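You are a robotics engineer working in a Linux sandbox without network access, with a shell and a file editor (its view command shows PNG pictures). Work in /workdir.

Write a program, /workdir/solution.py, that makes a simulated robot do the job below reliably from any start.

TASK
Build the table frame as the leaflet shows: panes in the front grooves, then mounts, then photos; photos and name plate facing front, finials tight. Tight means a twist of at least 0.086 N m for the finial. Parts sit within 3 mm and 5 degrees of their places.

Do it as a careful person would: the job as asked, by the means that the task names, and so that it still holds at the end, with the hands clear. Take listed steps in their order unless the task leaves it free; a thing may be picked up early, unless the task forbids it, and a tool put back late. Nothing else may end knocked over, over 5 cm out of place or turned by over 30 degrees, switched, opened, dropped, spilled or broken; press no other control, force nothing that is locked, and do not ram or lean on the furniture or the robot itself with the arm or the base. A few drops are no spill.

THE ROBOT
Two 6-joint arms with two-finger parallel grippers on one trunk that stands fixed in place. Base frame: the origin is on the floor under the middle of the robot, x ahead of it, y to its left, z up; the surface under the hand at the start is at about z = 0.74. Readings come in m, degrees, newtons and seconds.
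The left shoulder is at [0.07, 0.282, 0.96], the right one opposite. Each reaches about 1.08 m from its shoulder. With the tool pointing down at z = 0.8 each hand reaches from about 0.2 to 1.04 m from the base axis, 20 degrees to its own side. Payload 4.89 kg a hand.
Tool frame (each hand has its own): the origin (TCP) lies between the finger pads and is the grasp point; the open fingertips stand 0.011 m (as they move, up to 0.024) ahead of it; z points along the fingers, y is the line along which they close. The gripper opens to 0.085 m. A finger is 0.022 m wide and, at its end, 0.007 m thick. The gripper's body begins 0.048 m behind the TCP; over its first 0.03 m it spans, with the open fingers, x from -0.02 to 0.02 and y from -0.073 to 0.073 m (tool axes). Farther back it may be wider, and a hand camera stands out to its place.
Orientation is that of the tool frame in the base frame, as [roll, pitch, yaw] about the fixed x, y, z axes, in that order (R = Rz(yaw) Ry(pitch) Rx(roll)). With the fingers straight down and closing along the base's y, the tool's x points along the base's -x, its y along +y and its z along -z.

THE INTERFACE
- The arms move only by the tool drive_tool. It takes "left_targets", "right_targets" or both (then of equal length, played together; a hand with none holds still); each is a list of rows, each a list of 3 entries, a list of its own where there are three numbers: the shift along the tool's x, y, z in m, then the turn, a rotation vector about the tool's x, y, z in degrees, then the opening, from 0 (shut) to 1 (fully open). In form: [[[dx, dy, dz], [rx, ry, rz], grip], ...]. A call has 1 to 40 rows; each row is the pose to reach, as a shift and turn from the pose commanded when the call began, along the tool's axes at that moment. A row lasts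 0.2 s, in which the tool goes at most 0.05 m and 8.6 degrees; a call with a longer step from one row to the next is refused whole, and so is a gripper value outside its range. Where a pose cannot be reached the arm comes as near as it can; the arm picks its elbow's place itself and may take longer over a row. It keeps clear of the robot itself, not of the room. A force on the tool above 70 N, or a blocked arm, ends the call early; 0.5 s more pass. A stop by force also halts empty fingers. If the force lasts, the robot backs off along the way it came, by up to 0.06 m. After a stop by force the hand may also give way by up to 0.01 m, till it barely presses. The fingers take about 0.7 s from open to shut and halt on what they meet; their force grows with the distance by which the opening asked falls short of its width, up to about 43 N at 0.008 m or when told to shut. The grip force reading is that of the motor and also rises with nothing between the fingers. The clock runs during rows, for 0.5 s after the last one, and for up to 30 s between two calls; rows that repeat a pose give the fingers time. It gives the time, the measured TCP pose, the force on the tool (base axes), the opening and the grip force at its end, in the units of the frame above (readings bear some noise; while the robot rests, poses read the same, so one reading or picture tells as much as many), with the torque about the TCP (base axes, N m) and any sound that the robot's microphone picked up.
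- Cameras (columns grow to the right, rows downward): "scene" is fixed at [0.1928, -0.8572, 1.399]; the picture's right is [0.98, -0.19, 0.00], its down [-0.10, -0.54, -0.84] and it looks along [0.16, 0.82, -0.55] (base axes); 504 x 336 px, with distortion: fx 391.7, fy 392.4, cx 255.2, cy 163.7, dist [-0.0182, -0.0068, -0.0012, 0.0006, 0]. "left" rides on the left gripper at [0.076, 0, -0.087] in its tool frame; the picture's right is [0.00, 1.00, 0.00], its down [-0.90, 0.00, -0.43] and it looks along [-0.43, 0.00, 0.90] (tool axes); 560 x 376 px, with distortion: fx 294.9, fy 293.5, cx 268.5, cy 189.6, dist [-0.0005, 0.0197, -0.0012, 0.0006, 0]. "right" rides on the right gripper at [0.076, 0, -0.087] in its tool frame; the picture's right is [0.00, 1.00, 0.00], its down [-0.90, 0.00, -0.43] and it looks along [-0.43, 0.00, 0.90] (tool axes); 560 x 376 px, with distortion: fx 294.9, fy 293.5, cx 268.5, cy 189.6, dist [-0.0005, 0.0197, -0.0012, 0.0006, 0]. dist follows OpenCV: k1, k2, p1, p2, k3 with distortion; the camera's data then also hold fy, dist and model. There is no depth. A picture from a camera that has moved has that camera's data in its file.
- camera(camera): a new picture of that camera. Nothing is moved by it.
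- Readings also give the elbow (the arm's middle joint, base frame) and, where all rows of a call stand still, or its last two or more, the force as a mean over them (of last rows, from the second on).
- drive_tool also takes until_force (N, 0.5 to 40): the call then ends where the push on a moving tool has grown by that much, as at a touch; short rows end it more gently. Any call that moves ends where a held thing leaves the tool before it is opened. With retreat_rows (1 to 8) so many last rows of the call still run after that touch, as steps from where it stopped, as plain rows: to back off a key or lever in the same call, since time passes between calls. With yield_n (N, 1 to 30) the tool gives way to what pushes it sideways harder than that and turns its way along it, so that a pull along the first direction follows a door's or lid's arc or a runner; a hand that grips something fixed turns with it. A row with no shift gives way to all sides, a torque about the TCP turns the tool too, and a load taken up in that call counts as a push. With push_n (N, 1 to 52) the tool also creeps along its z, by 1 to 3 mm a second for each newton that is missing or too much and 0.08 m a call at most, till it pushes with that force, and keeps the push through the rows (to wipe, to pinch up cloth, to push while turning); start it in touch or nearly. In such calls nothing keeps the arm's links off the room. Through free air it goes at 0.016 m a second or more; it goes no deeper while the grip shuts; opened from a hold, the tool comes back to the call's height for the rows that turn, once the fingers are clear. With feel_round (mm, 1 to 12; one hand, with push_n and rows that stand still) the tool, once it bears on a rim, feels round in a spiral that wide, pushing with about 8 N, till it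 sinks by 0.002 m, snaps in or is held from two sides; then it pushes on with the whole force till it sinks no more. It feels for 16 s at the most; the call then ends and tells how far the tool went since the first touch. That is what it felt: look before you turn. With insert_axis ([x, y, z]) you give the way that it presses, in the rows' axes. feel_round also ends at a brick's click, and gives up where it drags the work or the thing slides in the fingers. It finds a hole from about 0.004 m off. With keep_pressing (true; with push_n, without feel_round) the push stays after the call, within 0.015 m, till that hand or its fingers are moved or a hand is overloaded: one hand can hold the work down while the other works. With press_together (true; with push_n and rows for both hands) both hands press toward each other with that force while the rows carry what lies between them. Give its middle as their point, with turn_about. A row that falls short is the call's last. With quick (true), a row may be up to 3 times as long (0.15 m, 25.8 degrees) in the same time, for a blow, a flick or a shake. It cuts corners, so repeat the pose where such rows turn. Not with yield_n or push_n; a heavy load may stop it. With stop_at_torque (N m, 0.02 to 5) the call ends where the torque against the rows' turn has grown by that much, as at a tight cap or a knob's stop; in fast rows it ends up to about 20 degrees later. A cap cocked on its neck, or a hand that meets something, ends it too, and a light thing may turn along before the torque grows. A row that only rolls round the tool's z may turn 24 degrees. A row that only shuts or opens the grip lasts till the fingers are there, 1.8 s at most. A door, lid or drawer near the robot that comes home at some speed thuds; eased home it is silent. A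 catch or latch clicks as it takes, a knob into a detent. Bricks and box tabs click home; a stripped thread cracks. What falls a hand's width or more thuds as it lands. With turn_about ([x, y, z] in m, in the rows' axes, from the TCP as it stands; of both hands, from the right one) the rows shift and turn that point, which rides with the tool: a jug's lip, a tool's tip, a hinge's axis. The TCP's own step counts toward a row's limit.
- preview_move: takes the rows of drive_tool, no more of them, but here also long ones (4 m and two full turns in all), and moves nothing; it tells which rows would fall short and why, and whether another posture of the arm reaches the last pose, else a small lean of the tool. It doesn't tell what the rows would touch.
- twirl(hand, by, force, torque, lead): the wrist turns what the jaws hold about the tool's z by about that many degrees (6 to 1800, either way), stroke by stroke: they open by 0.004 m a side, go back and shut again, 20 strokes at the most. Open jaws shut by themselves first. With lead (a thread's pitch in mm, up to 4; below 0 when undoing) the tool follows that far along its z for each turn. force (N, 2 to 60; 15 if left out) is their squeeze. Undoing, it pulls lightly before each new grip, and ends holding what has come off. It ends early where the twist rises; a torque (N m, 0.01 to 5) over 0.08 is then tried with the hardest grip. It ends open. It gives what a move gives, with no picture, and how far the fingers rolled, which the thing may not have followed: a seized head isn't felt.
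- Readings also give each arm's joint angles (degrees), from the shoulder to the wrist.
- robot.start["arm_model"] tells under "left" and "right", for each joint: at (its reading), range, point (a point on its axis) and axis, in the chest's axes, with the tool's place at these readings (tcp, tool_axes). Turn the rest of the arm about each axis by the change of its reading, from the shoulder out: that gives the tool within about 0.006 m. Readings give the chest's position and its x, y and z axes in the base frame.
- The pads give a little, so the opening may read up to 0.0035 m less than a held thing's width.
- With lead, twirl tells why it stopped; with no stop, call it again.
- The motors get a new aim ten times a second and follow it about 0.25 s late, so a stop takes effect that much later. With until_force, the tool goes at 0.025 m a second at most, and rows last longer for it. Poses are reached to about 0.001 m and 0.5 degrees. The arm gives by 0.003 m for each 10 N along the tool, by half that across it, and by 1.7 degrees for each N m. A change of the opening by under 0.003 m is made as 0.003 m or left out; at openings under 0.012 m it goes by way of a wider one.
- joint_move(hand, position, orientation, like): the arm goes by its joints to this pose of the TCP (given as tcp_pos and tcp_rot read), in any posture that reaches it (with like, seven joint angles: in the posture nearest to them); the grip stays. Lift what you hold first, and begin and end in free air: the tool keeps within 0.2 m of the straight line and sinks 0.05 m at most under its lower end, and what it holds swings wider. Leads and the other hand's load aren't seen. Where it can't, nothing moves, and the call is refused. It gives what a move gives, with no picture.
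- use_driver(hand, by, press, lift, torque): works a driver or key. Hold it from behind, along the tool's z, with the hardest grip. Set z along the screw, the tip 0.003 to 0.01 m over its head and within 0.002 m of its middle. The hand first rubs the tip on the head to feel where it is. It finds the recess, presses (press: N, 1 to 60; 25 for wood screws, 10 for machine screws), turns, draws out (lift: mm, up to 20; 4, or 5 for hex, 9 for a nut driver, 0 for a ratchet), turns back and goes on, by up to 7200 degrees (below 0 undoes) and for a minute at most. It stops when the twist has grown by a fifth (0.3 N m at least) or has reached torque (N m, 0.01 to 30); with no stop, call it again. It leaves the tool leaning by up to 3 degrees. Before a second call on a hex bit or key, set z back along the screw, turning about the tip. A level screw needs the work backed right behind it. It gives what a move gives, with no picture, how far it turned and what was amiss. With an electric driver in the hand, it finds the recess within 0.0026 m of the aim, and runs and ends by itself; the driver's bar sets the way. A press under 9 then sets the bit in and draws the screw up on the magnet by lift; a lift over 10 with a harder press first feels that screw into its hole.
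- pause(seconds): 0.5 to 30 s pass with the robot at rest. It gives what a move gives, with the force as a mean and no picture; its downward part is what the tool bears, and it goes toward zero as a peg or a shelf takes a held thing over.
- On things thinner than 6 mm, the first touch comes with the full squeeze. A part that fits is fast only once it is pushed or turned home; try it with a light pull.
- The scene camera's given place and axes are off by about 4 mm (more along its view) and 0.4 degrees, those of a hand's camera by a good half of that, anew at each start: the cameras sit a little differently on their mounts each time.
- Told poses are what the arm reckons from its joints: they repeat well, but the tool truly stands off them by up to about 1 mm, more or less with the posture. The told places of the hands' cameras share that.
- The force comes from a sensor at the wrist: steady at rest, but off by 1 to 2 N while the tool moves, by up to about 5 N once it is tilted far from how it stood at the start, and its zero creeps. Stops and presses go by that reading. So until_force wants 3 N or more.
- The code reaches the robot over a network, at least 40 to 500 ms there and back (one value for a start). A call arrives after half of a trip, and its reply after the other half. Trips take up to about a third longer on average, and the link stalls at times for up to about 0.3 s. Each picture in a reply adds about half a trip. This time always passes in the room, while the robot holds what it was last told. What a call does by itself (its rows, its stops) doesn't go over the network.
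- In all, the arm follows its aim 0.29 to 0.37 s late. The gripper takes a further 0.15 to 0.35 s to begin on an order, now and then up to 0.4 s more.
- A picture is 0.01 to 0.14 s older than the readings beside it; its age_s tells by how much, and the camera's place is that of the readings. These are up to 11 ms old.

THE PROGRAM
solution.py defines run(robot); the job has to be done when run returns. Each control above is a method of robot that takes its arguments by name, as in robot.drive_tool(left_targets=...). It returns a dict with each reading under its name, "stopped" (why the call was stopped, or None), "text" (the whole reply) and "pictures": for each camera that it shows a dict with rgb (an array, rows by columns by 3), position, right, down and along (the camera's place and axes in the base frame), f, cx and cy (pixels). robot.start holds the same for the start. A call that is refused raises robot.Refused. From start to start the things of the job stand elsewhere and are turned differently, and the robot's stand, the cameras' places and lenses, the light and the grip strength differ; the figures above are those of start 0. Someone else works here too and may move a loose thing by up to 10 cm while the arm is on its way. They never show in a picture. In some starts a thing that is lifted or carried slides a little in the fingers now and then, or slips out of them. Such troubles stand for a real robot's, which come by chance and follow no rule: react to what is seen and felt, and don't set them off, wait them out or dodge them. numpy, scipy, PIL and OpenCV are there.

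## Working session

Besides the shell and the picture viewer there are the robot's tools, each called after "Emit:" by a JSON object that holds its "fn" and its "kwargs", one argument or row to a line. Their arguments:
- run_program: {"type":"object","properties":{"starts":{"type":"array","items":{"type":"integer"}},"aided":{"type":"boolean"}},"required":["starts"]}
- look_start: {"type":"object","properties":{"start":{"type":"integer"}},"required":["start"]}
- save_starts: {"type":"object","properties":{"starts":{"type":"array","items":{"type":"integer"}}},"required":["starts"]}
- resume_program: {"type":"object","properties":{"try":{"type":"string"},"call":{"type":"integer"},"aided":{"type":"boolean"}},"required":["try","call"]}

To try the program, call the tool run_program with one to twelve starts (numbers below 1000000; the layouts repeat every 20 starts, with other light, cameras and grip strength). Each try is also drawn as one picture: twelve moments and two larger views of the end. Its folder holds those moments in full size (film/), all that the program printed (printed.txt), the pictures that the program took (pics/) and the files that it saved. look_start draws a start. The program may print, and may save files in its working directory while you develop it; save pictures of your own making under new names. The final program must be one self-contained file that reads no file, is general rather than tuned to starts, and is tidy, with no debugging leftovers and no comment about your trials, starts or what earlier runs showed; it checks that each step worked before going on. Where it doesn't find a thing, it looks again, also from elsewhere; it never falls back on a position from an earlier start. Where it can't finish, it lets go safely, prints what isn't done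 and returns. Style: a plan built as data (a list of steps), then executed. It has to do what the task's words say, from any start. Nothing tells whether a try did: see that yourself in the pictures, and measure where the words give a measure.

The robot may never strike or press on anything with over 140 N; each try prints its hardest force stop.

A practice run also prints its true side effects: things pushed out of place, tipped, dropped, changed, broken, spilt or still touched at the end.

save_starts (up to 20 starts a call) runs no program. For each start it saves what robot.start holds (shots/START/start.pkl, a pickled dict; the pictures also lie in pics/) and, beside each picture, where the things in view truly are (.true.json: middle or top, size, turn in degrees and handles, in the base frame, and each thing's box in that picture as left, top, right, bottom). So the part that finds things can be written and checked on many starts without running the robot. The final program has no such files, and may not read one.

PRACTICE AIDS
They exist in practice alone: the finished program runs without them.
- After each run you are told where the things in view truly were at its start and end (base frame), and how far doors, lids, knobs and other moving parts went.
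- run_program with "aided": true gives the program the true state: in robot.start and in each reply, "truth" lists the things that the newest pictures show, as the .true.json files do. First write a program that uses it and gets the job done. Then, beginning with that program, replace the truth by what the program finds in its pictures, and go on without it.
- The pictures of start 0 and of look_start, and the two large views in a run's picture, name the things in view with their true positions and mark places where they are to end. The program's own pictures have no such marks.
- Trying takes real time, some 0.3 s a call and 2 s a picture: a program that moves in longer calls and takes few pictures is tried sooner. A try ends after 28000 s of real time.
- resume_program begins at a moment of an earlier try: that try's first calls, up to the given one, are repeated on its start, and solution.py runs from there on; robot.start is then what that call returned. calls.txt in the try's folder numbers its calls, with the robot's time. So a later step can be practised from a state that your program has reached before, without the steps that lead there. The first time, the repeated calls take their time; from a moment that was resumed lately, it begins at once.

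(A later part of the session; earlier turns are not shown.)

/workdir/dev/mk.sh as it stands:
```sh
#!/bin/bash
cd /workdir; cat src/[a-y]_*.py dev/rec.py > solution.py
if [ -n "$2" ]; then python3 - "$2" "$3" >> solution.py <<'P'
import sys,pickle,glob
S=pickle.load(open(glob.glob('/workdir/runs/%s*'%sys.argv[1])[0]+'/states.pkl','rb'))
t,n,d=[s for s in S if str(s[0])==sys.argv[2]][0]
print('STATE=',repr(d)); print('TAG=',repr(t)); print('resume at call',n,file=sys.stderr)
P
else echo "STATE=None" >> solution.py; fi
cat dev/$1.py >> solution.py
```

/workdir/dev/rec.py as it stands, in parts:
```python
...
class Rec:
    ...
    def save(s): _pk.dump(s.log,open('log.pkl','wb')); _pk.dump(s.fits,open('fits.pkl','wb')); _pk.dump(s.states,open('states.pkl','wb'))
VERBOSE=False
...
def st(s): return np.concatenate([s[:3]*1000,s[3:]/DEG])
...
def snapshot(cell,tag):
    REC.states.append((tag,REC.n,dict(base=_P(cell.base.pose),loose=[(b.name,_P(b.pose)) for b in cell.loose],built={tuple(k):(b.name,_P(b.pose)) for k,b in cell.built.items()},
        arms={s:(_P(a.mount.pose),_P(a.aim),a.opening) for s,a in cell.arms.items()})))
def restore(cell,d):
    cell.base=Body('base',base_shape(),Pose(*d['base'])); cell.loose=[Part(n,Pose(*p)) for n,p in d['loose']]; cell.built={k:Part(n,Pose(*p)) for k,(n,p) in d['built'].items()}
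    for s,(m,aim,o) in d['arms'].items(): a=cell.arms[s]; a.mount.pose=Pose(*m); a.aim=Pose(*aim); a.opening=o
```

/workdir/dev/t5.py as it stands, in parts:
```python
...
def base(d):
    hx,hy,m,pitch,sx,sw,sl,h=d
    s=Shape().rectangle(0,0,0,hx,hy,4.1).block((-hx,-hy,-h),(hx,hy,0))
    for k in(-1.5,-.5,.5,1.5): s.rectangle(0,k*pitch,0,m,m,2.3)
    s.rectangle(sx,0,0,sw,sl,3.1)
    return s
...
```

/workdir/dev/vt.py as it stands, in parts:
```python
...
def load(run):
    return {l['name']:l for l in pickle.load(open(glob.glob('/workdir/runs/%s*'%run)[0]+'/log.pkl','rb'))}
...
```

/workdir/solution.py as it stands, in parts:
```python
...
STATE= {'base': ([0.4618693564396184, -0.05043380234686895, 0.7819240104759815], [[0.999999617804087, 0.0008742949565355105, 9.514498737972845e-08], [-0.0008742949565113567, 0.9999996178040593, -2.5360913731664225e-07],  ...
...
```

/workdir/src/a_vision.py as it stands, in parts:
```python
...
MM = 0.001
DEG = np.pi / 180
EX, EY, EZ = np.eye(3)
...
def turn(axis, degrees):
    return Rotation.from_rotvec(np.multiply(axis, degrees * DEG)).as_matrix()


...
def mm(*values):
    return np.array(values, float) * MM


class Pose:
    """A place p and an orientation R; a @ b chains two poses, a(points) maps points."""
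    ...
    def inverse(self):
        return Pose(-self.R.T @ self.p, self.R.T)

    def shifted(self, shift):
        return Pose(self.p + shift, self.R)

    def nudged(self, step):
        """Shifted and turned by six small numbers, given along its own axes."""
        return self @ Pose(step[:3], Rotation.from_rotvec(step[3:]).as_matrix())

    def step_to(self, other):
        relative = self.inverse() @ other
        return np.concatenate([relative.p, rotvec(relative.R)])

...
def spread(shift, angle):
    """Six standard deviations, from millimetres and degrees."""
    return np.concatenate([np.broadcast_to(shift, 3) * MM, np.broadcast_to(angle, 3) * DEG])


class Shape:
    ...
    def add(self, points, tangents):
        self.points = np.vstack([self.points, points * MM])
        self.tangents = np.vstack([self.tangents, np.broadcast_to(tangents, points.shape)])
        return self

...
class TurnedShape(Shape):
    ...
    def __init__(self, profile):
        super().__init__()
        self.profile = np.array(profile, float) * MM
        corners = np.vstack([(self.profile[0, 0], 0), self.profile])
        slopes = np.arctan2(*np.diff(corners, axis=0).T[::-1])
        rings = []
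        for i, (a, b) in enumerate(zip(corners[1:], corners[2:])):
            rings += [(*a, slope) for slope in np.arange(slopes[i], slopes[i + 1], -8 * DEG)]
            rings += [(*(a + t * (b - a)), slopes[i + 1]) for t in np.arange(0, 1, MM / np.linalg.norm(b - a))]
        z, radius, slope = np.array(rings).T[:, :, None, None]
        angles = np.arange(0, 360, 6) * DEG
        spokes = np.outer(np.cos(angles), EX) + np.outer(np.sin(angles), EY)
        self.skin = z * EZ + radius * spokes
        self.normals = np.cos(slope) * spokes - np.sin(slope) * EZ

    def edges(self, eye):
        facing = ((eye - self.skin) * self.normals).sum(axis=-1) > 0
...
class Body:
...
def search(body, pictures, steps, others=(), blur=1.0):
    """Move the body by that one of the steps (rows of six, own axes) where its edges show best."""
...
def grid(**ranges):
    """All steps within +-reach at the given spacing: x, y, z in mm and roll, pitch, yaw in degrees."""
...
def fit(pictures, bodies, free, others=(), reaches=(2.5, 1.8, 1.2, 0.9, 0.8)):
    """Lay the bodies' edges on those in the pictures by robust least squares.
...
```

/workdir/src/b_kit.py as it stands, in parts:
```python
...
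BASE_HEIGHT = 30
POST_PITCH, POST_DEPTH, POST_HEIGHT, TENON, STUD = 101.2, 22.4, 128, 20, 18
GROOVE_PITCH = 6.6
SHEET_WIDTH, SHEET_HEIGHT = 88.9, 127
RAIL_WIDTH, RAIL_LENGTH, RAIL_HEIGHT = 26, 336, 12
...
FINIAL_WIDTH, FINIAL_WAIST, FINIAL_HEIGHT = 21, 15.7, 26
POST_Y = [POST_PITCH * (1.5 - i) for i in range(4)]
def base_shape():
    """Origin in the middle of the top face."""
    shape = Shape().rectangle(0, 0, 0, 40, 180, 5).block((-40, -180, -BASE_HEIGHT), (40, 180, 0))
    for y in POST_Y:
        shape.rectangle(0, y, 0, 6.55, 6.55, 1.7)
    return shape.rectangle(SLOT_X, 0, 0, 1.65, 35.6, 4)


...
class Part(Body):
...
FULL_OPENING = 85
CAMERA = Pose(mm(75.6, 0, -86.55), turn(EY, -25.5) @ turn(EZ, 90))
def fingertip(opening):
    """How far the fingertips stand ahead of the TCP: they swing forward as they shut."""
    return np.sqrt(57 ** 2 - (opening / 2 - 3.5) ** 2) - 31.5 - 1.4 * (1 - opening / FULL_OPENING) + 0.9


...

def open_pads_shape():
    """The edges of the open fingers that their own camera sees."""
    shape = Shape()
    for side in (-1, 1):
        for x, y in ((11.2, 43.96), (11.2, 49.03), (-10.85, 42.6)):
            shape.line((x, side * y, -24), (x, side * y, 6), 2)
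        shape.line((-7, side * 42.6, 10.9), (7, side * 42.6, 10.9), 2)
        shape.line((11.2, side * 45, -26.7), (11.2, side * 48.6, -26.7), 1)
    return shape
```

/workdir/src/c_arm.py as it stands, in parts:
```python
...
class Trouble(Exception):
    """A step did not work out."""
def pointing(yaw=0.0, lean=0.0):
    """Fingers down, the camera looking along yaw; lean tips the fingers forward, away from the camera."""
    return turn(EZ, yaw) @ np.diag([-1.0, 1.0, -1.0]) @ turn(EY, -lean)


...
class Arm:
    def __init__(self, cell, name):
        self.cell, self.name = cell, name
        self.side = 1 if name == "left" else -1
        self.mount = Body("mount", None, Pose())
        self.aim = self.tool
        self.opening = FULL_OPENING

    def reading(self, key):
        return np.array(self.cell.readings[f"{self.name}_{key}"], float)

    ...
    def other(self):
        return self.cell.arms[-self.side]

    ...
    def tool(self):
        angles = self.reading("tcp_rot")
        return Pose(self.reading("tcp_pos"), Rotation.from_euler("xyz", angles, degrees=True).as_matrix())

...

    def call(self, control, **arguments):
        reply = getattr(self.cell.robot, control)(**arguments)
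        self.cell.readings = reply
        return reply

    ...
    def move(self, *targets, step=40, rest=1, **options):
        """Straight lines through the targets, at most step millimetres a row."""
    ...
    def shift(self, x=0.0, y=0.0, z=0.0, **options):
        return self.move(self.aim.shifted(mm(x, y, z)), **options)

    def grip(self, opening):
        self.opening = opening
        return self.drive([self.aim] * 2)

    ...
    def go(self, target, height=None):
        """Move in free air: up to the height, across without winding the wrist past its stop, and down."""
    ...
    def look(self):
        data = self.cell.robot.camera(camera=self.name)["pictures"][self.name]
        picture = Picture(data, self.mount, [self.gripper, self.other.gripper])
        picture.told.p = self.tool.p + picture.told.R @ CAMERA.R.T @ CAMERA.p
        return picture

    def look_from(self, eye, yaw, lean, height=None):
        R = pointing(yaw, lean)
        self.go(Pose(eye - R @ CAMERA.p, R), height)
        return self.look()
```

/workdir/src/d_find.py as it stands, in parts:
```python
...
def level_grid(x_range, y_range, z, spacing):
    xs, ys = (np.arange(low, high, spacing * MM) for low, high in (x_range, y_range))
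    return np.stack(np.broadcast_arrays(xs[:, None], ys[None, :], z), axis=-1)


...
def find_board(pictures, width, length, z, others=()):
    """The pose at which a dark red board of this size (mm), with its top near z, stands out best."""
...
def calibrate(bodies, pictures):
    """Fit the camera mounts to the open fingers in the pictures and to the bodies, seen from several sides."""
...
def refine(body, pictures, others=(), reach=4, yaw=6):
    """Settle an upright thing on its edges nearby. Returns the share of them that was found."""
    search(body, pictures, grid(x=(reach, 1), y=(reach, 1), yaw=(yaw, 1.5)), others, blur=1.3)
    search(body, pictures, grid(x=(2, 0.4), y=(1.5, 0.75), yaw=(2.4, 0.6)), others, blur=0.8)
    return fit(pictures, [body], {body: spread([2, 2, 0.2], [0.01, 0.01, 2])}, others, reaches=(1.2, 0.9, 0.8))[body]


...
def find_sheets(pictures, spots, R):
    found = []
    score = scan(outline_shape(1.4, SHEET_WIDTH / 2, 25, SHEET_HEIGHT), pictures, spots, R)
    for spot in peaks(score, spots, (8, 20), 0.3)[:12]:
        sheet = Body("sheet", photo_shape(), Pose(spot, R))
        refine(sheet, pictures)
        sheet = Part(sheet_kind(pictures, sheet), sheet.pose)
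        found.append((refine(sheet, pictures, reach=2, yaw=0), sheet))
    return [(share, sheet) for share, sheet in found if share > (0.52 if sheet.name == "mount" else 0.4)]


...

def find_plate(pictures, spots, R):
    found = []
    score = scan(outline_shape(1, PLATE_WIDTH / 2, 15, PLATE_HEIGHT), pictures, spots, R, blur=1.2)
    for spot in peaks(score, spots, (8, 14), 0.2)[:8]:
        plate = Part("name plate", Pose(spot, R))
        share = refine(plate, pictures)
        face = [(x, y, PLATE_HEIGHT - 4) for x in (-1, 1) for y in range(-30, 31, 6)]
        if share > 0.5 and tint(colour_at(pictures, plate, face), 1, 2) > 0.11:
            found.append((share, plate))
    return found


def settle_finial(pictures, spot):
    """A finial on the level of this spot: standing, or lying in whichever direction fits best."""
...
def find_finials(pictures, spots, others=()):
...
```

View /workdir/start0/pics/000_scene.png

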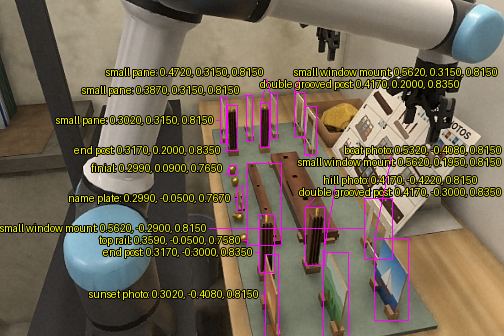

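```bash
cd /workdir && cat dev/e3.py dev/t12.py dev/t13.py dev/t14.py dev/t15.py dev/t7.py; cat runs/006_start0/printed.txt | cut -c1-220 | head -60
```

```text
class Cell:
    def __init__(s,robot):
        s.robot=robot; s.readings=robot.start; s.arms={1:Arm(s,'left'),-1:Arm(s,'right')}
def run(robot):
    r=Rec(robot); c=Cell(r)
    y0=[t for t in robot.start['truth'] if t['name']=='name plate'][0]['centre'][1]
    try:
        c.arms[1].go(Pose([0.42,0.36,1.12],pointing()))
        for arm in (c.arms[-1],c.arms[1]):
            s=arm.side
            arm.look_from(np.array([0.40,0.0+0.08*s,1.24]),0,-20)
            arm.look_from(np.array([0.40,y0+0.03*s,1.06]),0,-10)
            arm.look_from(np.array([0.46,y0+0.13*s,1.06]),-90*s,0)
            arm.look_from(np.array([0.30,y0+0.12*s,1.06]),-35*s,15)
            for dx,dy,yaw,lean in ((0.23,0.25,10,5),(0.23,0.40,-10,5),(0.36,0.42,-20,0),(0.36,0.25,20,0)):
                arm.look_from(np.array([dx,y0+dy*s,1.10]),yaw*s,lean)
            arm.go(Pose([0.42,y0+0.40*s,1.12],pointing()))
    finally: r.save()
from t7 import *
for s in (0,2,4,11):
    log,pics,cell=loadlog('005_start%d'%s); t=time.time()
    base=Body('base',base_shape(),find_board([pics[0]],80,360,0.78)); close=pics[1:8]+pics[9:16]
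    print(calibrate([base],close),pp(base.pose),[pp(a.mount.pose) for a in cell.arms.values()],time.time()-t)
    x,y,z=base.pose.p; z-=0.03; F=[]
    for side,ps in((-1,pics[4:8]+pics[:1]),(1,pics[12:16]+pics[8:9])):
        spots=level_grid((x-.2,x+.15),sorted((y+side*.17,y+side*.47)),z,2.5)
        f=find_sheets(ps,spots,base.pose.R)+find_posts(ps,spots,base.pose.R); F+=f
        print([(b.name,round(sh,2),int(b.pose.p[0]*1e3),int(b.pose.yaw)) for sh,b in f],time.time()-t)
    print(calibrate([base]+[b for _,b in F],close),pp(base.pose),[pp(a.mount.pose) for a in cell.arms.values()],time.time()-t)
    print(np.array([pp(b.pose)[[0,1,2,5]] for _,b in F]).T)
from t7 import *
for s in range(0,20,3):
    d=pickle.load(open('/workdir/shots/%d/start.pkl'%s,'rb'))
    for h in('left','right'):
        T=Pose(d[h+'_tcp_pos'],Rotation.from_euler('xyz',d[h+'_tcp_rot'],degrees=True).as_matrix())
        p=Picture(d['pictures'][h],Body('',None,Pose()))
        print(s,h,st((T@CAMERA).step_to(p.told)),p.focal,p.centre,p.dist[:2],p.size)
for s in (0,2,4,11):
    log,pics,cell,base=prep(s); B=truth_bodies(log); x,y,z=base.pose.p
    for k in (0,8):
        ps=pics[k:k+8]; print(s,k,'mat',colour_at(ps[:4],base,[(x_,y_,-30) for x_ in(60,80,100) for y_ in range(-150,151,30)]),'base',colour_at(ps[:4],base,[(20,y_,0) for y_ in range(-150,151,30)]),'white',np.percentile(ps[0].rgb.reshape(-1,3),98,axis=0))
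        for b in B:
            if 'mount' in b.name and (b.pose.p[1]>y)==(k==8): refine(b,ps[4:]);print('    mount',[colour_at(ps[4:],b,[(x_,y_,z_) for y_ in range(-30,31,6)]) for x_,z_ in((0,127),(-1.5,120))])
            if 'plate' in b.name: print('    plate',refine(b,ps),[colour_at(ps,b,[(x_,y_,z_) for y_ in range(-30,31,6)]) for x_,z_ in((0,30),(-1,26),(1,26))])
from t8 import *
from bundle import bundle
import copy
Dm.update(mount=[1.4,44.45,127,14,14,14],base=[40,180,6.6,101.2,-28,1.7,35.6]); Dm['rail'][4]=101.2; Dm['end'][5]=Dm['double'][5]=132
def f_pads(d):
    x0,y0,x1,y1,x2,y2,yt,zt,xs,zs,cy=d; s=Shape()
    for k in(-1,1):
        for x,y in((x0,y0),(x1,y1),(x2,y2)): s.line((x,k*y+cy,-24),(x,k*y+cy,6),2.1)
        s.line((-7,k*yt+cy,zt),(7,k*yt+cy,zt),2.1).line((xs,k*45+cy,zs),(xs,k*48.6+cy,zs),1.1)
    return s
G=[];S=[]
for s in (0,2,4,11):
    log,pics,cell,base=prep(s); B=[b for b in truth_bodies(log) if 'plate' not in b.name and 'mount' not in b.name]+[base]
    for b in B: b.kind=[k for k in M if k in b.name][0]; b.shape=M[b.kind](Dm[b.kind])
    base.pose=Pose([*base.pose.p[:2],0.782],base.pose.R)
    for a in cell.arms.values(): a.m0=a.mount.pose
    ps=[p for p in pics if p.pose.p[2]<1.2]; free={}
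    for b in B: free[b]=spread([.2,.2,.01],[.01,.01,.1]) if b.kind!='base' else spread([2,2,.01],[.01,.01,.5])
    for p in ps: p.slack.pose=Pose(); free[p.slack]=spread(.4,.04); free[p.mount]=spread(3,.4)
    G.append((ps,B,free)); S.append(cell)
bundle(G,M,Dm,(2,1.5,1,1,.8,.8),dprior=100)
out=[]
for (ps,B,free),cell in zip(G,S):
    for p in (ps[0],ps[1],ps[7],ps[8]):
        q=copy.copy(p); q.told=CAMERA; q.slack=Body('',None,Pose()); q.screens=[]
        F=Body('',open_pads_shape(),Pose()); search(F,[q],grid(x=(2,.5),y=(2,.5),z=(3,1)))
        sh=fit([q],[F],{F:spread(3,[.001,.001,1])})[F]; print(p.arm.name,pp(p.mount.pose),round(sh,2),pp(F.pose)); out.append(pp(F.pose))
        if len(out)%2==0 and len(out)<9: S.append(draw(q,[F],3,crop=(40,200,500,376)))
print(np.mean(out,0),np.std(out,0)); sheet(S[4:],cols=1)
from t7 import *
from bundle import bundle
def f_hold(d):
    x0,x1,y0,y1,h=d; s=Shape()
    for i in(-1,1):
        for j in(-1,1):
            s.prism([(i*x0,j*y0),(i*x1,j*y0),(i*x1,j*y1),(i*x0,j*y1)],0,h,1.71,1.71).block((i*x0,j*y0,0),(i*x1,j*y1,h))
    return s
log,pics,cell=loadlog('005_start0'); base=Body('base',base_shape(),find_board([pics[0]],80,360,0.78)); close=pics[1:8]+pics[9:16]; calibrate([base],close)
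import vt
D=vt.load('003')
ex=[Picture(D[k]['pic'],cell.arms[-1].mount) for k in('plate','fin')]
B=truth_bodies(log); pl=[b for b in B if 'plate' in b.name][0]
h=Body('h',f_hold([1.5,9,21,36,12]),pl.pose); h.kind='h'
Dm={'h':[1.5,9,21,36,12]}; ps=ex+[pics[2],pics[3],pics[10],pics[11]]
bundle([(ps,[h],{h:spread([1,1,.1],.01),**{p.slack:spread(.5,.05) for p in ps}})],{'h':f_hold},Dm,(4,3,2,1.5,1,1))
po=[b for b in B if 'double' in b.name and b.pose.p[1]<0][0]
def f_ph(d): return Shape().solid_box(d[0],d[1],0,d[2],1.71)
h2=Body('h',f_ph([15,15,20]),po.pose.shifted(mm(0,0,-16))); h2.kind='h'; Dm={'h':[15,15,20]}; ps2=pics[4:8]
bundle([(ps2,[h2],{h2:spread([1,1,.1],.01)})],{'h':f_ph},Dm,(4,3,2,1.5,1,1))
sheet([around(ex[0],pl.pose.p,[h],r=100,z=4),around(ps2[2],h2.pose.p,[h2],r=50,z=8)])
from replay import *
def truth_bodies(log):
    T={}
    for l in log:
        for t in l[2].get('truth') or []: T[(t['name'],tuple(t['centre']))]=t
    out=[]
    for t in T.values():
        n=t['name']; x,y,z=t['centre']; R=turn(EZ,(t['yaw']+90+90)%180-90)
        if 'post' in n: b=Body(n,post_shape('double' in n),Pose([x,y,0.752+0.016],R))
        elif 'pane' in n: b=Body(n,pane_shape(),Pose([x,y,.752],R))
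        elif 'mount' in n: b=Body(n,mount_shape(),Pose([x,y,.752],R))
        elif 'photo' in n: b=Body(n,photo_shape(),Pose([x,y,.752],R))
        elif 'rail' in n: b=Body(n,rail_shape(),Pose([x,y,.752],R))
        elif 'plate' in n: b=Body(n,plate_shape(),Pose([x,y,.752],R))
        else: continue
        out.append(b)
    return out
def prep(s):
    log,pics,cell=loadlog('005_start%d'%s)
    base=Body('base',base_shape(),find_board([pics[0]],79,356,0.78))
    calibrate(base,pics[1:4]+pics[9:12])
    return log,pics,cell,base
if __name__=='__main__':
  for s in (0,2):
    log,pics,cell,base=prep(s)
    B=truth_bodies(log)
    for b in B:
        P0=b.pose
        ps=[p for p in pics if p.pose.p[2]<1.2]
        search(b,ps,grid(x=(2,1),y=(2,1),z=(4,1)),B)
        sh=fit(ps,[b],{b:spread(3,[.01,.01,1])},B)[b]
        print('%-22s'%b.name,P0.p*1000,st(P0.step_to(b.pose)),round(sh,2))
    if s==0: sheet([draw(pics[i],B,1.5) for i in (4,7,12,15)])
[('end post', [-145.0, 250.0, -14.0]), ('double post', [-45.0, 250.0, -14.0]), ('mount', [100.0, 365.0, -30.0]), ('mount', [100.0, 245.0, -30.0]), ('pane', [10.0, 364.0, -30.0]), ('pane', [-75.0, 365.0, -30.0]), ('pane',
  take double post 0.72 [ -44.91 -249.66  -14.04] -0.15
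  held 22.599999999999998 [ 0.36  0.04 -0.61  0.   -0.1  -0.15]
  watch 0.74 [-0.12  0.36 -0.17  0.12  0.07 -0.05] [array([ 0.15, -0.12, -0.48,  0.  , -0.  ,  0.02]), array([ 0.26, -0.26, -0.12, -0.02, -0.01, -0.  ])]
   ease [ 0.77  0.69  0.68  0.07  0.52 -0.15]
   ease [-0.53  0.49  0.69  0.07  0.02 -0.15]
   ease [-0.53  0.29  0.09  0.07  0.02 -0.15]
  watch 0.68 [ 0.12  1.8  -2.05 -0.15 -0.01 -0.31] [array([-0.14,  0.05, -0.08,  0.02,  0.05, -0.03]), array([-0.11, -0.17, -0.08, -0.01,  0.04,  0.  ])]
     #57 drive r t=114 [ 462.4 -101.8  922.2] [179.9, -0.1, -90.0] F [0.1, -0.3, 0.2] T [0.05, 0.0, 0.01] w 0.0226 41.9 
     #58 drive r t=116 [ 462.2 -101.   920.7] [180.0, -0.2, -90.0] F [-1.0, 1.2, 2.6] T [0.24, 0.15, 0.0] w 0.0226 42.8 
     #59 drive r t=118 [ 461.9 -100.6  918.3] [-179.9, -0.4, -90.0] F [-0.4, 1.0, -0.1] T [0.09, 0.05, -0.01] w 0.0226 43.4 
     #60 drive r t=119 [ 462.2 -101.1  916.5] [179.9, -0.3, -90.1] F [-1.4, 1.2, 1.0] T [0.13, 0.18, -0.04] w 0.0226 43.2 
     #61 drive r t=121 [ 461.7 -101.2  913.7] [-179.8, -0.3, -90.1] F [-0.4, 1.2, 0.5] T [0.18, 0.03, -0.02] w 0.0226 43.0 
     #62 drive r t=123 [ 462.4 -100.9  912.1] [179.9, -0.4, -90.0] F [-1.4, 0.5, -0.3] T [0.2, 0.12, -0.01] w 0.0226 42.7 
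     #63 drive r t=124 [ 462.2 -100.7  910.1] [180.0, -0.5, -90.0] F [-1.4, 0.4, 0.6] T [0.12, 0.06, -0.02] w 0.0226 43.0 
     #64 drive r t=126 [ 461.7 -100.9  908.5] [-179.8, -0.4, -90.0] F [-0.8, 0.5, 0.3] T [0.15, 0.0, -0.02] w 0.0226 43.8 
     #65 drive r t=128 [ 462.  -100.7  906.5] [-179.8, -0.5, -90.0] F [-0.4, 0.1, 0.2] T [0.12, -0.01, 0.0] w 0.0226 43.2 
     #66 drive r t=129 [ 461.9 -101.1  903.9] [-179.9, -0.4, -90.0] F [-0.3, 0.7, 0.0] T [0.13, 0.07, 0.0] w 0.0226 42.8 
     #67 drive r t=131 [ 461.8 -100.8  902.3] [-179.8, -0.5, -90.0] F [-0.4, 0.2, 0.7] T [0.1, 0.03, 0.01] w 0.0226 42.5 
  end [ 0.29 -0.46 -4.41 -0.38 -0.23 -0.15] [-0.4  0.2  0.7]
     #68 drive r t=133 [ 461.6 -100.9  906. ] [-179.8, -0.4, -90.0] F [-0.1, 0.4, -0.5] T [0.11, 0.02, -0.02] w 0.0226 42.8 
     #69 drive r t=135 [ 462.1 -101.2  902.5] [-179.9, -0.4, -90.1] F [-0.8, 0.1, 0.2] T [0.2, 0.04, -0.02] w 0.0226 42.2 
     #70 drive r t=136 [ 462.1 -101.2  902.5] [-179.9, -0.4, -90.0] F [-0.2, -0.4, 0.2] T [0.06, -0.03, 0.0] w 0.0377 0.0 
  placed 0.6378143151876625 [ 0.15 -0.09 -0.83 -0.09  0.01  0.21] 74 140.0
  take end post 0.89 [-144.77 -249.74  -14.12] 0.14
  held 22.599999999999998 [ 1.12 -0.21 -0.5   0.2  -0.2   0.34]
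  watch 0.69 [ 0.49  0.47 -0.27  0.32  0.01 -0.03] [array([ 0.15, -0.18, -0.1 , -0.01,  0.03, -0.01]), array([0.07, 0.14, 0.4 , 0.12, 0.07, 0.05])]
   ease [ 0.21 -0.5   1.11 -0.31  0.18  0.07]
   ease [-0.    0.19 -0.19  0.19  0.28  0.07]
   ease [ 0.1   0.29  0.11 -0.21 -0.32  0.07]
  watch 0.64 [-0.14 -0.08  1.29 -0.31 -0.07 -0.09] [array([ 0.25,  0.17,  0.07, -0.01, -0.01, -0.01]), array([-0.1 ,  0.05, -0.01,  0.06,  0.06,  0.03])]
  end [-0.33  0.59 -4.09  0.32  0.11  0.07] [-0.7 -0.4  0.8]
  placed 0.6821742002991424 [-0.13  0.23 -0.81  0.08  0.01  0.55] 109 205.4
  take double post 0.6 [-44.88 249.73 -13.91] -0.52
  held 22.599999999999998 [ 0.73  0.04 -0.39 -0.   -0.11 -0.32]
  watch 0.69 [ 0.21  0.32 -2.73 -0.17  0.04 -0.04] [array([-0.44, -0.63, -0.03, -0.06,  0.01, -0.05]), array([ 0.69,  0.21, -0.44, -0.06, -0.02,  0.05])]
   ease [ 0.43  0.35 -0.34 -0.04  0.17 -0.11]
   ease [-0.37 -0.05 -0.54  0.06 -0.33 -0.01]
   ease [ 0.53  0.35 -0.34 -0.04  0.17 -0.01]
  watch 0.7 [-0.37 -0.45 -0.47  0.07 -0.02  0.15] [array([-0.2 , -0.5 , -0.29, -0.  , -0.01, -0.01]), array([ 0.34,  0.38, -0.3 ,  0.02,  0.06,  0.08])]
  end [ 0.3  -0.61 -3.74 -0.17 -0.07 -0.01] [-0.6  1.2  2.5]
  placed 0.6457226520187933 [-0.09 -0.4  -0.39 -0.28 -0.03  0.79] 142 264.6
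  take end post 0.86 [-144.77  249.65  -13.85] -0.16
  held 22.599999999999998 [ 0.02 -0.69 -0.52 -0.2  -0.    0.04]
  watch 0.73 [-0.09  0.86  0.74 -0.05  0.2  -0.02] [array([-0.09, -0.39,  0.07, -0.02, -0.04, -0.02]), array([ 0.34,  0.61, -1.17, -0.04,  0.03,  0.08])]
   ease [ 0.25  0.15  1.2   0.2   0.15 -0.13]
   ease [ 0.06  0.06 -0.1   0.2   0.15 -0.13]
   ease [ 0.05  0.06  0.2  -0.3   0.05  0.37]
  watch 0.69 [-0.24 -1.21  1.1  -0.61  0.24 -0.01] [array([ 0.07,  0.05, -0.06,  0.02, -0.06, -0.07]), array([ 0.62,  0.6 , -1.04,  0.01, -0.02,  0.05])]
  end [-0.21 -0.17 -3.   -0.05  0.3   0.37] [-0.1  1.3  3.1]
  placed 0.7266980828641221 [ 0.01 -0.26 -0.13 -0.27 -0.04  1.06] 175 321.0
```

```bash
cd /workdir && python3 - <<'E'
import json,glob
for s in range(20):
    T={}
    for f in glob.glob(f'shots/{s}/pics/*.true.json'):
        for t in json.load(open(f))['things']:
            T[(t['name'],tuple(t['centre']))]=t
    out=[]
    for (n,c),t in sorted(T.items()):
        if n in('finial','top rail','name plate'): out.append('%s(%d,%d,%d y%.0f t%.0f)'%(n[:4],c[0]*1000,c[1]*1000,c[2]*1000,t['yaw'],t['tilt']))
    print(s,' '.join(out))
names=set()
for f in glob.glob('shots/*/pics/*.true.json'):
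    for t in json.load(open(f))['things']: names.add(t['name'])
print(names)
E
```

```text
0 fini(299,90,765 y-90 t0) name(299,-50,767 y-90 t0) top (359,-50,758 y-90 t0)
1 fini(287,128,762 y1 t90) name(299,-50,767 y-90 t0) top (359,-50,758 y-90 t0)
2 fini(299,40,765 y-90 t0) name(299,-100,767 y-90 t0) top (359,-100,758 y-90 t0)
3 fini(299,90,765 y-90 t0) name(299,-50,767 y-90 t0) top (359,-50,758 y-90 t0)
4 fini(304,153,762 y112 t90) name(299,-50,767 y-90 t0) top (385,-13,758 y94 t0)
5 fini(299,30,765 y-90 t0) fini(314,117,762 y114 t90) name(299,-50,767 y-90 t0) top (363,-22,758 y-92 t0)
6 fini(299,90,765 y-90 t0) name(299,-50,767 y-90 t0) top (359,-50,758 y-90 t0)
7 fini(304,139,762 y-144 t90) name(299,-50,767 y-90 t0) top (367,-90,758 y93 t0)
8 fini(299,90,765 y-90 t0) name(299,-50,767 y-90 t0) top (342,1,758 y-92 t0)
9 fini(286,136,762 y-13 t90) name(299,-50,767 y-90 t0) top (359,-50,758 y-90 t0)
10 fini(311,140,762 y92 t90) name(299,-50,767 y-90 t0) top (359,-50,758 y-90 t0)
11 fini(288,207,762 y-151 t90) name(299,0,767 y-90 t0) top (378,-42,758 y-87 t0)
12 fini(299,90,765 y-90 t0) name(299,-50,767 y-90 t0) top (359,-50,758 y-90 t0)
13 fini(299,90,765 y-90 t0) name(299,-50,767 y-90 t0) top (359,-50,758 y-90 t0)
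14 fini(299,90,765 y-90 t0) name(299,-50,767 y-90 t0) top (359,-50,758 y-90 t0)
15 fini(297,90,762 y98 t90) name(299,-100,767 y-90 t0) top (359,-100,758 y-90 t0)
16 fini(288,134,762 y137 t90) name(299,-50,767 y-90 t0) top (381,-82,758 y85 t0)
17 fini(299,90,765 y-90 t0) name(299,-50,767 y-90 t0) top (359,-50,758 y-90 t0)
18 fini(288,75,762 y-121 t90) name(299,-50,767 y-90 t0) top (389,-44,758 y89 t0)
19 fini(294,163,762 y-175 t90) name(299,-50,767 y-90 t0) top (361,-9,758 y-86 t0)
{'finial', 'double grooved post', 'name plate', 'small window mount', 'end post', 'sunset photo', 'boat photo', 'small pane', 'top rail', 'hill photo'}
```

```bash
cd /workdir && python3 - <<'E'
import re
p='src/d_find.py'; s=open(p).read()
s=s.replace('''    search(body, pictures, grid(x=(reach, 1), y=(reach, 1), yaw=(yaw, 1.5)), others, blur=1.3)
    search(body, pictures, grid(x=(2, 0.4), y=(1.5, 0.75), yaw=(2.4, 0.6)), others, blur=0.8)''','''    search(body, pictures, grid(x=(reach, 1), y=(reach, 1), yaw=(yaw, yaw / 4)), others, blur=1.3)
    search(body, pictures, grid(x=(2, 0.4), y=(1.5, 0.75), yaw=(0.4 * yaw, yaw / 10)), others, blur=0.8)''')
s=s.replace("refine(sheet, pictures, reach=2, yaw=0)","refine(sheet, pictures, reach=2, yaw=3)")
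s=s.replace('''def find_plate(''','''def find_rail(pictures, level, others):
    pose = find_board(pictures, RAIL_WIDTH, RAIL_LENGTH, level + RAIL_HEIGHT * MM, others)
    if pose is None:
        return []
    rail = Part("rail", pose.shifted(mm(0, 0, -RAIL_HEIGHT)))
    search(rail, pictures, grid(x=(4, 1), y=(14, 1), yaw=(1.5, 0.5)), others, blur=1.5)
    share = refine(rail, pictures, others, yaw=2)
    return [(share, rail)] if share > 0.5 else []


def find_plate(''')
open(p,'w').write(s)

p='src/b_kit.py'; s=open(p).read()
s=s.replace('''def open_pads_shape():''','''def room_for_hand(hand, opening, points):
    """The least distance (mm) from any of the points to the gripper at this pose."""
    tip, half = fingertip(opening), opening / 2
    fingers = [((-11, half, tip - 20), (11, half + 7.5, tip)), ((-14, half, tip - 38), (14, half + 16, tip - 20)),
               ((-20, 0, -60), (20, min(half + 32, 73), tip - 38)), ((-20, 0, -75), (20, max(half + 32, 60), -45)),
               ((-20, 0, -100), (20, 73, -62))]
    blocks = np.array(fingers + [((-38, 0, -300), (38, 45, -62)), ((38, 0, -125), (98, 24, -72))])
    local = hand.inverse()(points) / MM
    local[:, 1] = np.abs(local[:, 1])
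    outside = np.maximum(blocks[:, :1] - local, local - blocks[:, 1:]).clip(0)
    return np.linalg.norm(outside, axis=-1).min()


def open_pads_shape():''')
open(p,'w').write(s)

p='src/a_vision.py'; s=open(p).read()
s=s.replace('''        self.normals = np.cos(slope) * spokes - np.sin(slope) * EZ
''','''        self.normals = np.cos(slope) * spokes - np.sin(slope) * EZ
        self.points = self.skin[::3, ::4].reshape(-1, 3)
''')
open(p,'w').write(s)

p='src/c_arm.py'; s=open(p).read()
s=s[:s.index('\n    def look_from')]
s=s.replace('''        self.opening = FULL_OPENING

    def reading''','''        self.opening = FULL_OPENING
        self.load, self.held = None, None

    def reading''')
s=s.replace('''    def call(self''','''    def hand_for(self, pose):
        """The pose of the hand that puts its load at this pose."""
        return pose @ self.held.inverse()

    def call(self''')
open(p,'w').write(s)
E
cat > src/e_cell.py <<'E'


# ---------------------------------------------------------------- the bench

LOOKOUTS = [(0.40, 0.08), (0.30, 0.25), (0.52, 0.25)]
BASE_VIEWS = [(-60, 30, 280, 0, -10), (0, 130, 280, -90, 0), (-160, 120, 280, -35, 15)]
SIDE_VIEWS = [(-230, 250, 320, 10, 5), (-230, 400, 320, -10, 5), (-100, 420, 320, -20, 0),
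              (10, 350, 320, 0, -5), (-100, 250, 320, 20, 0)]
FRONT_VIEWS = [(-130, 250, 280, -90, -5), (-230, 170, 270, -30, -5), (-190, 50, 280, 0, -20)]
CLEAR = POST_HEIGHT + RAIL_HEIGHT + FINIAL_HEIGHT + 15


class Cell:
    """The robot, the base of the frame, the parts that are still loose and those that are built in."""

    def __init__(self, robot):
        self.robot, self.readings = robot, robot.start
        self.arms = {1: Arm(self, "left"), -1: Arm(self, "right")}
        self.base = None
        self.loose, self.built = [], {}

    def at(self, x=0.0, y=0.0, z=0.0, yaw=0.0):
        """A pose given in millimetres and degrees from the middle of the base's top."""
        return self.base.pose @ Pose(mm(x, y, z), turn(EZ, yaw))

    def hand_at(self, x, y, z, yaw=0.0, lean=0.0):
        return self.at(x, y, z) @ Pose(R=pointing(yaw, lean))

    def offset(self, pose):
        """Where a pose is from the middle of the base's top, in millimetres."""
        return self.base.pose.inverse()(pose.p) / MM

    def level(self, z):
        return self.base.pose.p[2] + z * MM

    def arm_for(self, pose):
        return self.arms[1 if self.offset(pose)[1] > 0 else -1]

    @property
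    def frame(self):
        return [self.base, *self.built.values()]

    def obstacles(self, but=None):
        return np.vstack([body.pose(body.shape.points) for body in self.frame + self.loose if body is not but])

    def mat(self, x_range, y_range, spacing):
        """A grid of spots on the mat, in millimetres from the base."""
        return self.base.pose(level_grid(mm(*x_range), mm(*sorted(y_range)), -BASE_HEIGHT * MM, spacing))

    def view(self, arm, x, y, z, yaw, lean):
        """A picture from this place of the camera, given as for the left arm and mirrored for the right."""
        hand = self.hand_at(x, y * arm.side, z, yaw * arm.side, lean)
        arm.go(hand.shifted(-hand.R @ CAMERA.p))
        return arm.look()

    def park(self, arm):
        home = self.hand_at(-40, 400 * arm.side, 340, -45 * arm.side)
        if np.linalg.norm(arm.tool.p - home.p) > 5 * MM:
            arm.go(home)

    def tour(self, views):
        """The pictures of each arm from these views."""
        pictures = {}
        for side, arm in self.arms.items():
            self.park(arm.other)
            arm.opening = FULL_OPENING
            pictures[side] = [self.view(arm, *view) for view in views]
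        return pictures

    def find_base(self):
        for arm in self.arms.values():
            arm.go(Pose((0.42, 0.38 * arm.side, 1.12), pointing()))
        for (x, y), arm in itertools.product(LOOKOUTS, self.arms.values()):
            home, R = arm.aim, pointing(0, -20)
            arm.go(Pose((x, y * arm.side, 1.24) - R @ CAMERA.p, R))
            pose = find_board([arm.look()], 80, 360, 0.78)
            arm.go(home)
            if pose:
                self.base = Body("base", base_shape(), pose)
                return
        raise Trouble("the base of the frame is nowhere to be seen")

    def side_parts(self, pictures):
        found = []
        for side in pictures:
            spots = self.mat((-200, 150), (170 * side, 470 * side), 2.5)
            for finder in (find_posts, find_sheets):
                found += finder(pictures[side], spots, self.base.pose.R)
        return found

    def front_parts(self, pictures):
        pictures = pictures[1] + pictures[-1]
        found = find_finials(pictures, self.mat((-280, -50), (-330, 330), 2), self.frame)
        if ("rail", 0) not in self.built:
            found += find_rail(pictures, self.level(-BASE_HEIGHT), self.frame)
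        return found + find_plate(pictures, self.mat((-270, -50), (-120, 120), 2), self.base.pose.R)

    def note(self, found):
        """Take what was found in place of what was known of these kinds."""
        kinds = {part.name for _, part in found}
        self.loose = [part for part in self.loose if part.name not in kinds] + [part for _, part in found]
        print("  found", [(p.name[:6], round(s, 2), *np.round(self.offset(p.pose)[:2]).astype(int).tolist(), int(p.pose.tilt)) for s, p in found])  #D

    def survey(self):
        """Find the base, fit the cameras to it, and find the parts that stand on either side of it."""
        self.find_base()
        pictures = self.tour(BASE_VIEWS + SIDE_VIEWS)
        if calibrate([self.base], pictures[1] + pictures[-1]) < 0.6:
            raise Trouble("what looked like the base does not have its shape")
        self.note(self.side_parts({side: pictures[side][len(BASE_VIEWS):] for side in pictures}))
        calibrate([self.base] + self.loose, pictures[1] + pictures[-1])

    def nearest(self, kind, pose):
        """The loose part of this kind nearest to a pose. If none is known, it is looked for."""
        in_front = kind in ("rail", "finial", "name plate")
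        finder, views = (self.front_parts, FRONT_VIEWS) if in_front else (self.side_parts, SIDE_VIEWS)
        for views in (None, views, FRONT_VIEWS + SIDE_VIEWS):
            if views:
                self.note(finder(self.tour(views)))
            parts = [part for part in self.loose if part.name == kind]
            if parts:
                return min(parts, key=lambda part: np.linalg.norm(part.pose.p - pose.p))
        raise Trouble(f"no {kind} is to be seen")
E
cat > src/f_build.py <<'E'


# ---------------------------------------------------------------- handling parts

NUDGES = [(0, 0), (0, 0), (0.7, 0), (-0.7, 0), (0, 0.9), (0, -0.9), (1.3, 0), (-1.3, 0)]


def inspect(cell, arm, part):
    """Look at a loose part closely from two sides, since it may have been moved."""
    cell.park(arm.other)
    arm.opening = FULL_OPENING
    x, y, _ = cell.offset(part.pose)
    top = cell.offset(Pose(part.pose(part.shape.points).max(axis=0)))[2]
    pictures = []
    for back, yaw in ((30, -45), (0, -90)):
        arm.go(cell.hand_at(min(x - back, -110) if top < 20 else x - back, y, top + 75, yaw * arm.side), cell.level(CLEAR + 30))
        pictures.append(arm.look())
    before = part.pose  #D
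    if part.name == "finial":
        share, seen = settle_finial(pictures, cell.at(x, y, -BASE_HEIGHT).p)
        part.pose = seen.pose
    else:
        share = refine(part, pictures, cell.frame, yaw=2 if part.name == "rail" else 6)
    print("  inspect", part.name, round(share, 2), cell.offset(part.pose), st(before.step_to(part.pose)))  #D
    if share < 0.45:
        cell.loose.remove(part)
        raise Trouble(f"the {part.name} is no longer where it was")


def take(cell, arm, part, hand, opening, width):
    """Come down along the fingers to this pose of the hand and grip the part, which is so wide (mm)."""
    arm.opening = opening
    arm.go(hand @ Pose(mm(0, 0, -50)))
    if arm.move(hand, step=10, until_force=8):
        raise Trouble(f"the fingers met something on the way to the {part.name}")
    arm.grip(0)
    print("  take", part.name, arm.width, st(hand.step_to(arm.tool)), arm.force)  #D
    if not max(width - 3.5, 0.8) < arm.width < width + 2.5:
        raise Trouble(f"the fingers did not get hold of the {part.name}")
    held = arm.tool.inverse() @ part.pose
    arm.load, arm.held = part, held.shifted(-EY * held.p[1])
    cell.loose.remove(part)


def carry(cell, arm, pose):
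    """Bring the load to this pose, passing over everything."""
    lowest = (arm.tool @ arm.held)(arm.load.shape.points)[:, 2].min()
    arm.go(arm.hand_for(pose), arm.tool.p[2] + cell.level(CLEAR) - lowest)


def both_views(cell, arm, viewpoint):
    """Pictures of both hands, set right by the edges of the frame."""
    pictures = [arm.look(), cell.view(arm.other, *viewpoint)]
    slacks = {picture.slack: spread(0.7, 0.08) for picture in pictures}
    fit(pictures, cell.frame, slacks, [arm.load] if arm.load else [], reaches=(2, 1.2, 0.9))
    return pictures


def viewpoint_for(cell, arm, pose):
    return -170, cell.offset(pose)[1] * arm.other.side + 150, 278, -40, 32


def watch(cell, arm, viewpoint):
    """Measure with both cameras how the load sits in the hand; it may have slid."""
    part = arm.load
    part.pose = arm.tool @ arm.held
    pictures = both_views(cell, arm, viewpoint)
    slides = grid(x=(6, 1), y=(1.5, 0.5), z=(6, 1), pitch=(4, 0.5))
    twists = np.array([Pose().step_to(arm.held.inverse() @ Pose().nudged(slide) @ arm.held) for slide in slides])
    search(part, pictures, twists, cell.frame)
    free = {part: spread([1, 1, 1], [1, 0.4, 0.4]), **{picture.slack: spread(0.7, 0.08) for picture in pictures}}
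    share = fit(pictures, [part, *cell.frame], free, reaches=(1.2, 0.9, 0.8))[part]
    print("  watch", round(share, 2), st((arm.tool @ arm.held).step_to(part.pose)), arm.width)  #D
    if share < 0.35:
        raise Trouble(f"the {part.name} cannot be made out in the hand")
    arm.held = arm.tool.inverse() @ part.pose


def feel_in(cell, arm, seat, above, entry, depth, viewpoint=None):
    """Lower the load from above its seat till it is in by depth; it first engages at the height entry (mm)."""
    def hand(height, nudge=(0, 0)):
        return arm.hand_for(seat @ Pose(mm(*nudge, height)))

    carry(cell, arm, seat @ Pose(mm(0, 0, above)))
    for nudge in NUDGES:
        watch(cell, arm, viewpoint or viewpoint_for(cell, arm, seat))
        stopped = (arm.move(hand(above, nudge), hand(entry + 2, nudge), step=3, rest=2, until_force=4)
                   or arm.move(hand(entry - depth, nudge), step=1, until_force=4))
        print("  probe", nudge, bool(stopped), st(seat.step_to(arm.tool @ arm.held)), arm.force)  #D
        if not stopped:
            return
        arm.shift(z=above - seat.step_to(arm.tool @ arm.held)[2] / MM, step=5)
    raise Trouble(f"the {arm.load.name} does not go in")


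def lower(arm, seat, height=0.0, force=None):
    """Go on down to this height over the seat; with a force, till the load bears on its seat."""
    arm.move(arm.hand_for(seat @ Pose(mm(0, 0, height + 2 * bool(force)))), step=5, until_force=8)
    if force:
        arm.shift(z=-4 - force / 2, step=1, until_force=force)
    short = seat.step_to(arm.tool @ arm.held)[2] / MM - height
    print("  lower", st(seat.step_to(arm.tool @ arm.held)), arm.force)  #D
    if short > 2.5:
        raise Trouble(f"the {arm.load.name} sticks {short:.0f} mm short of its place")


def release(arm, opening, rise=60):
    arm.grip(opening)
    arm.load = None
    arm.move(arm.aim @ Pose(mm(0, 0, -rise)), step=15)
    arm.grip(FULL_OPENING)


def confirm(cell, arm, part, seat, viewpoint=None):
    """See that the part sits at its seat, and note where exactly."""
    pictures = both_views(cell, arm, viewpoint or viewpoint_for(cell, arm, seat))
    part.pose = seat
    search(part, pictures, grid(x=(1, 0.5), y=(1, 0.5), z=(16, 1)), cell.frame)
    free = {part: spread(1, [0.5, 0.5, 1.5]), **{picture.slack: spread(0.7, 0.08) for picture in pictures}}
    share = fit(pictures, [part, *cell.frame], free, reaches=(1.2, 0.9, 0.8))[part]
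    error = seat.step_to(part.pose)
    print("  confirm", part.name, round(share, 2), st(error), REC.n, cell.readings["clock"])  #D
    if share < 0.35 or np.linalg.norm(error[:3]) > 2.5 * MM or np.linalg.norm(error[3:]) > 4 * DEG:
        raise Trouble(f"the {part.name} does not sit right")
    part.pose = seat.shifted(seat.R @ (error[:3] * (1, 1, 0)))


# ---------------------------------------------------------------- the steps

def set_post(cell, kind, place):
    facing = 180 if place == len(POST_Y) - 1 else 0
    seat = cell.at(0, POST_Y[place], 0, facing)
    post = cell.nearest(kind, seat)
    arm = cell.arm_for(post.pose)
    inspect(cell, arm, post)
    take(cell, arm, post, post.pose @ Pose(mm(0, 0, POST_HEIGHT - 8), pointing(-90 * arm.side - facing)), 38, POST_DEPTH)
    arm.shift(z=40, step=10)
    feel_in(cell, arm, seat, TENON + 8, TENON, 5)
    lower(arm, seat, force=15)
    release(arm, 38)
    confirm(cell, arm, post, seat)
    return post


def post_tops(cell):
    posts = {place: part for (kind, place), part in cell.built.items() if kind.endswith("post")}
    return np.array([cell.offset(posts[place].pose @ Pose(mm(0, 0, POST_HEIGHT))) for place in sorted(posts)])


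def slide_sheet(cell, kind, bay):
    """A sheet with a neighbour behind it is let go just above that one, and slides down the rest."""
    groove, depth = {"pane": -1, "mount": 0}.get(kind, 1), 14
    left, right = post_tops(cell)[bay:bay + 2]
    (x, y, _), (dx, dy, _) = (left + right) / 2, left - right
    seat = cell.at(x + groove * GROOVE_PITCH, y, 0, -np.arctan2(dx, dy) / DEG)
    sheet = cell.nearest(kind, seat)
    arm = cell.arm_for(sheet.pose)
    inspect(cell, arm, sheet)
    grasp = Pose(mm(0, 0, SHEET_HEIGHT + fingertip(3) - depth), pointing(-90 * arm.side))
    take(cell, arm, sheet, sheet.pose @ grasp, 20, 2.6)
    arm.shift(z=30, step=10)
    feel_in(cell, arm, seat, POST_HEIGHT + STUD + 12, POST_HEIGHT, 4)
    if groove == 1:
        lower(arm, seat, force=5)
    else:
        lower(arm, seat, height=fingertip(3) - arm.held.p[2] / MM + SHEET_HEIGHT + 1.5)
    release(arm, 14)
    confirm(cell, arm, sheet, seat)
    return sheet


def roomiest(cell, part, hands, opening, enough=10):
    """The first of these poses of the hand that leaves enough room (mm), else the one that leaves most."""
    points = cell.obstacles(but=part)
    rooms = [min(enough, *(room_for_hand(hand @ Pose(mm(0, 0, -back)), opening, points) for back in (0, 25, 50)))
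             for hand in hands]
    print("  room", int(np.argmax(rooms)), max(rooms))  #D
    return hands[int(np.argmax(rooms))]


def lay_rail(cell, kind, place):
    """The rail lies close to the frame, so the hand leans away as far as it has to."""
    tops = post_tops(cell)
    slope, x = np.polyfit(tops[:, 1], tops[:, 0], 1)
    seat = cell.at(x, tops[:, 1].mean(), POST_HEIGHT, -np.arctan(slope) / DEG)
    rail = cell.nearest(kind, seat)
    arm = cell.arm_for(rail.pose)
    inspect(cell, arm, rail)
    opening, upright = 36, Pose(mm(0, 0, fingertip(RAIL_WIDTH)), pointing(-90 * arm.side))
    hands = [rail.pose @ Pose(mm(0, y, 2 + 25 * np.sin(lean * DEG)), turn(EY, -lean)) @ upright
             for lean in (0, 4, 8, 12) for y in (0, 15, -15)]
    take(cell, arm, rail, roomiest(cell, rail, hands, opening, 5), opening, RAIL_WIDTH)
    middle = arm.held(mm(0, 0, RAIL_HEIGHT / 2)) * (1, 0, 1)
    arm.held = Pose(middle, upright.R.T) @ Pose(mm(0, 0, -RAIL_HEIGHT / 2))
    arm.move(arm.aim @ Pose(mm(0, 0, -60)), step=10)
    viewpoint = (-190, 200, 290, -45, 35)
    feel_in(cell, arm, seat, STUD + 10, STUD, 5, viewpoint)
    lower(arm, seat, force=10)
    release(arm, opening)
    confirm(cell, arm, rail, seat, viewpoint)
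    return rail
E
cat > src/y_plan.py <<'E'


# ---------------------------------------------------------------- the plan

Step = namedtuple("Step", "action kind place")

PLAN = [
    Step(set_post, "double post", 2), Step(set_post, "end post", 3),
    Step(set_post, "double post", 1), Step(set_post, "end post", 0),
    Step(slide_sheet, "hill photo", 0), Step(slide_sheet, "boat photo", 1), Step(slide_sheet, "sunset photo", 2),
    *(Step(slide_sheet, "mount", bay) for bay in range(3)),
    *(Step(slide_sheet, "pane", bay) for bay in range(3)),
    Step(lay_rail, "rail", 0),
]
E
cat > dev/e6.py <<'E'
def run(robot):
    global VERBOSE
    r=Rec(robot); cell=Cell(r)
    try:
        if STATE: restore(cell,STATE)
        else: cell.survey(); snapshot(cell,'survey')
        for i,step in enumerate(PLAN):
            if (step.kind,step.place) in cell.built: continue
            print(i,step.kind,step.place)
            cell.built[step.kind,step.place]=step.action(cell,step.kind,step.place); snapshot(cell,i)
    finally: r.save()
E
dev/mk.sh e6 && python3 -c "import solution"
```

```text
(no output)
```

```bash
cd /workdir && python3 - <<'E'
p='src/f_build.py'; s=open(p).read()
s=s.replace('''    slides = grid(x=(6, 1), y=(1.5, 0.5), z=(6, 1), pitch=(4, 0.5))
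    twists = np.array([Pose().step_to(arm.held.inverse() @ Pose().nudged(slide) @ arm.held) for slide in slides])
    search(part, pictures, twists, cell.frame)
''','''    search(part, pictures, arm.held.own_steps(grid(x=(6, 1), y=(1.5, 0.5), z=(6, 1), pitch=(4, 0.5))), cell.frame)
''')
open(p,'w').write(s)
p='src/a_vision.py'; s=open(p).read()
s=s.replace('''    @property
    def yaw(self):''','''    def own_steps(self, steps):
        """Steps of the frame that this pose is given in, as steps along its own axes."""
        shifts = steps[:, :3] + Rotation.from_rotvec(steps[:, 3:]).apply(self.p) - self.p
        return np.c_[shifts @ self.R, steps[:, 3:] @ self.R]

    @property
    def yaw(self):''')
open(p,'w').write(s)
E
dev/mk.sh e6 && python3 -c "import solution"
```

```text
(no output)
```

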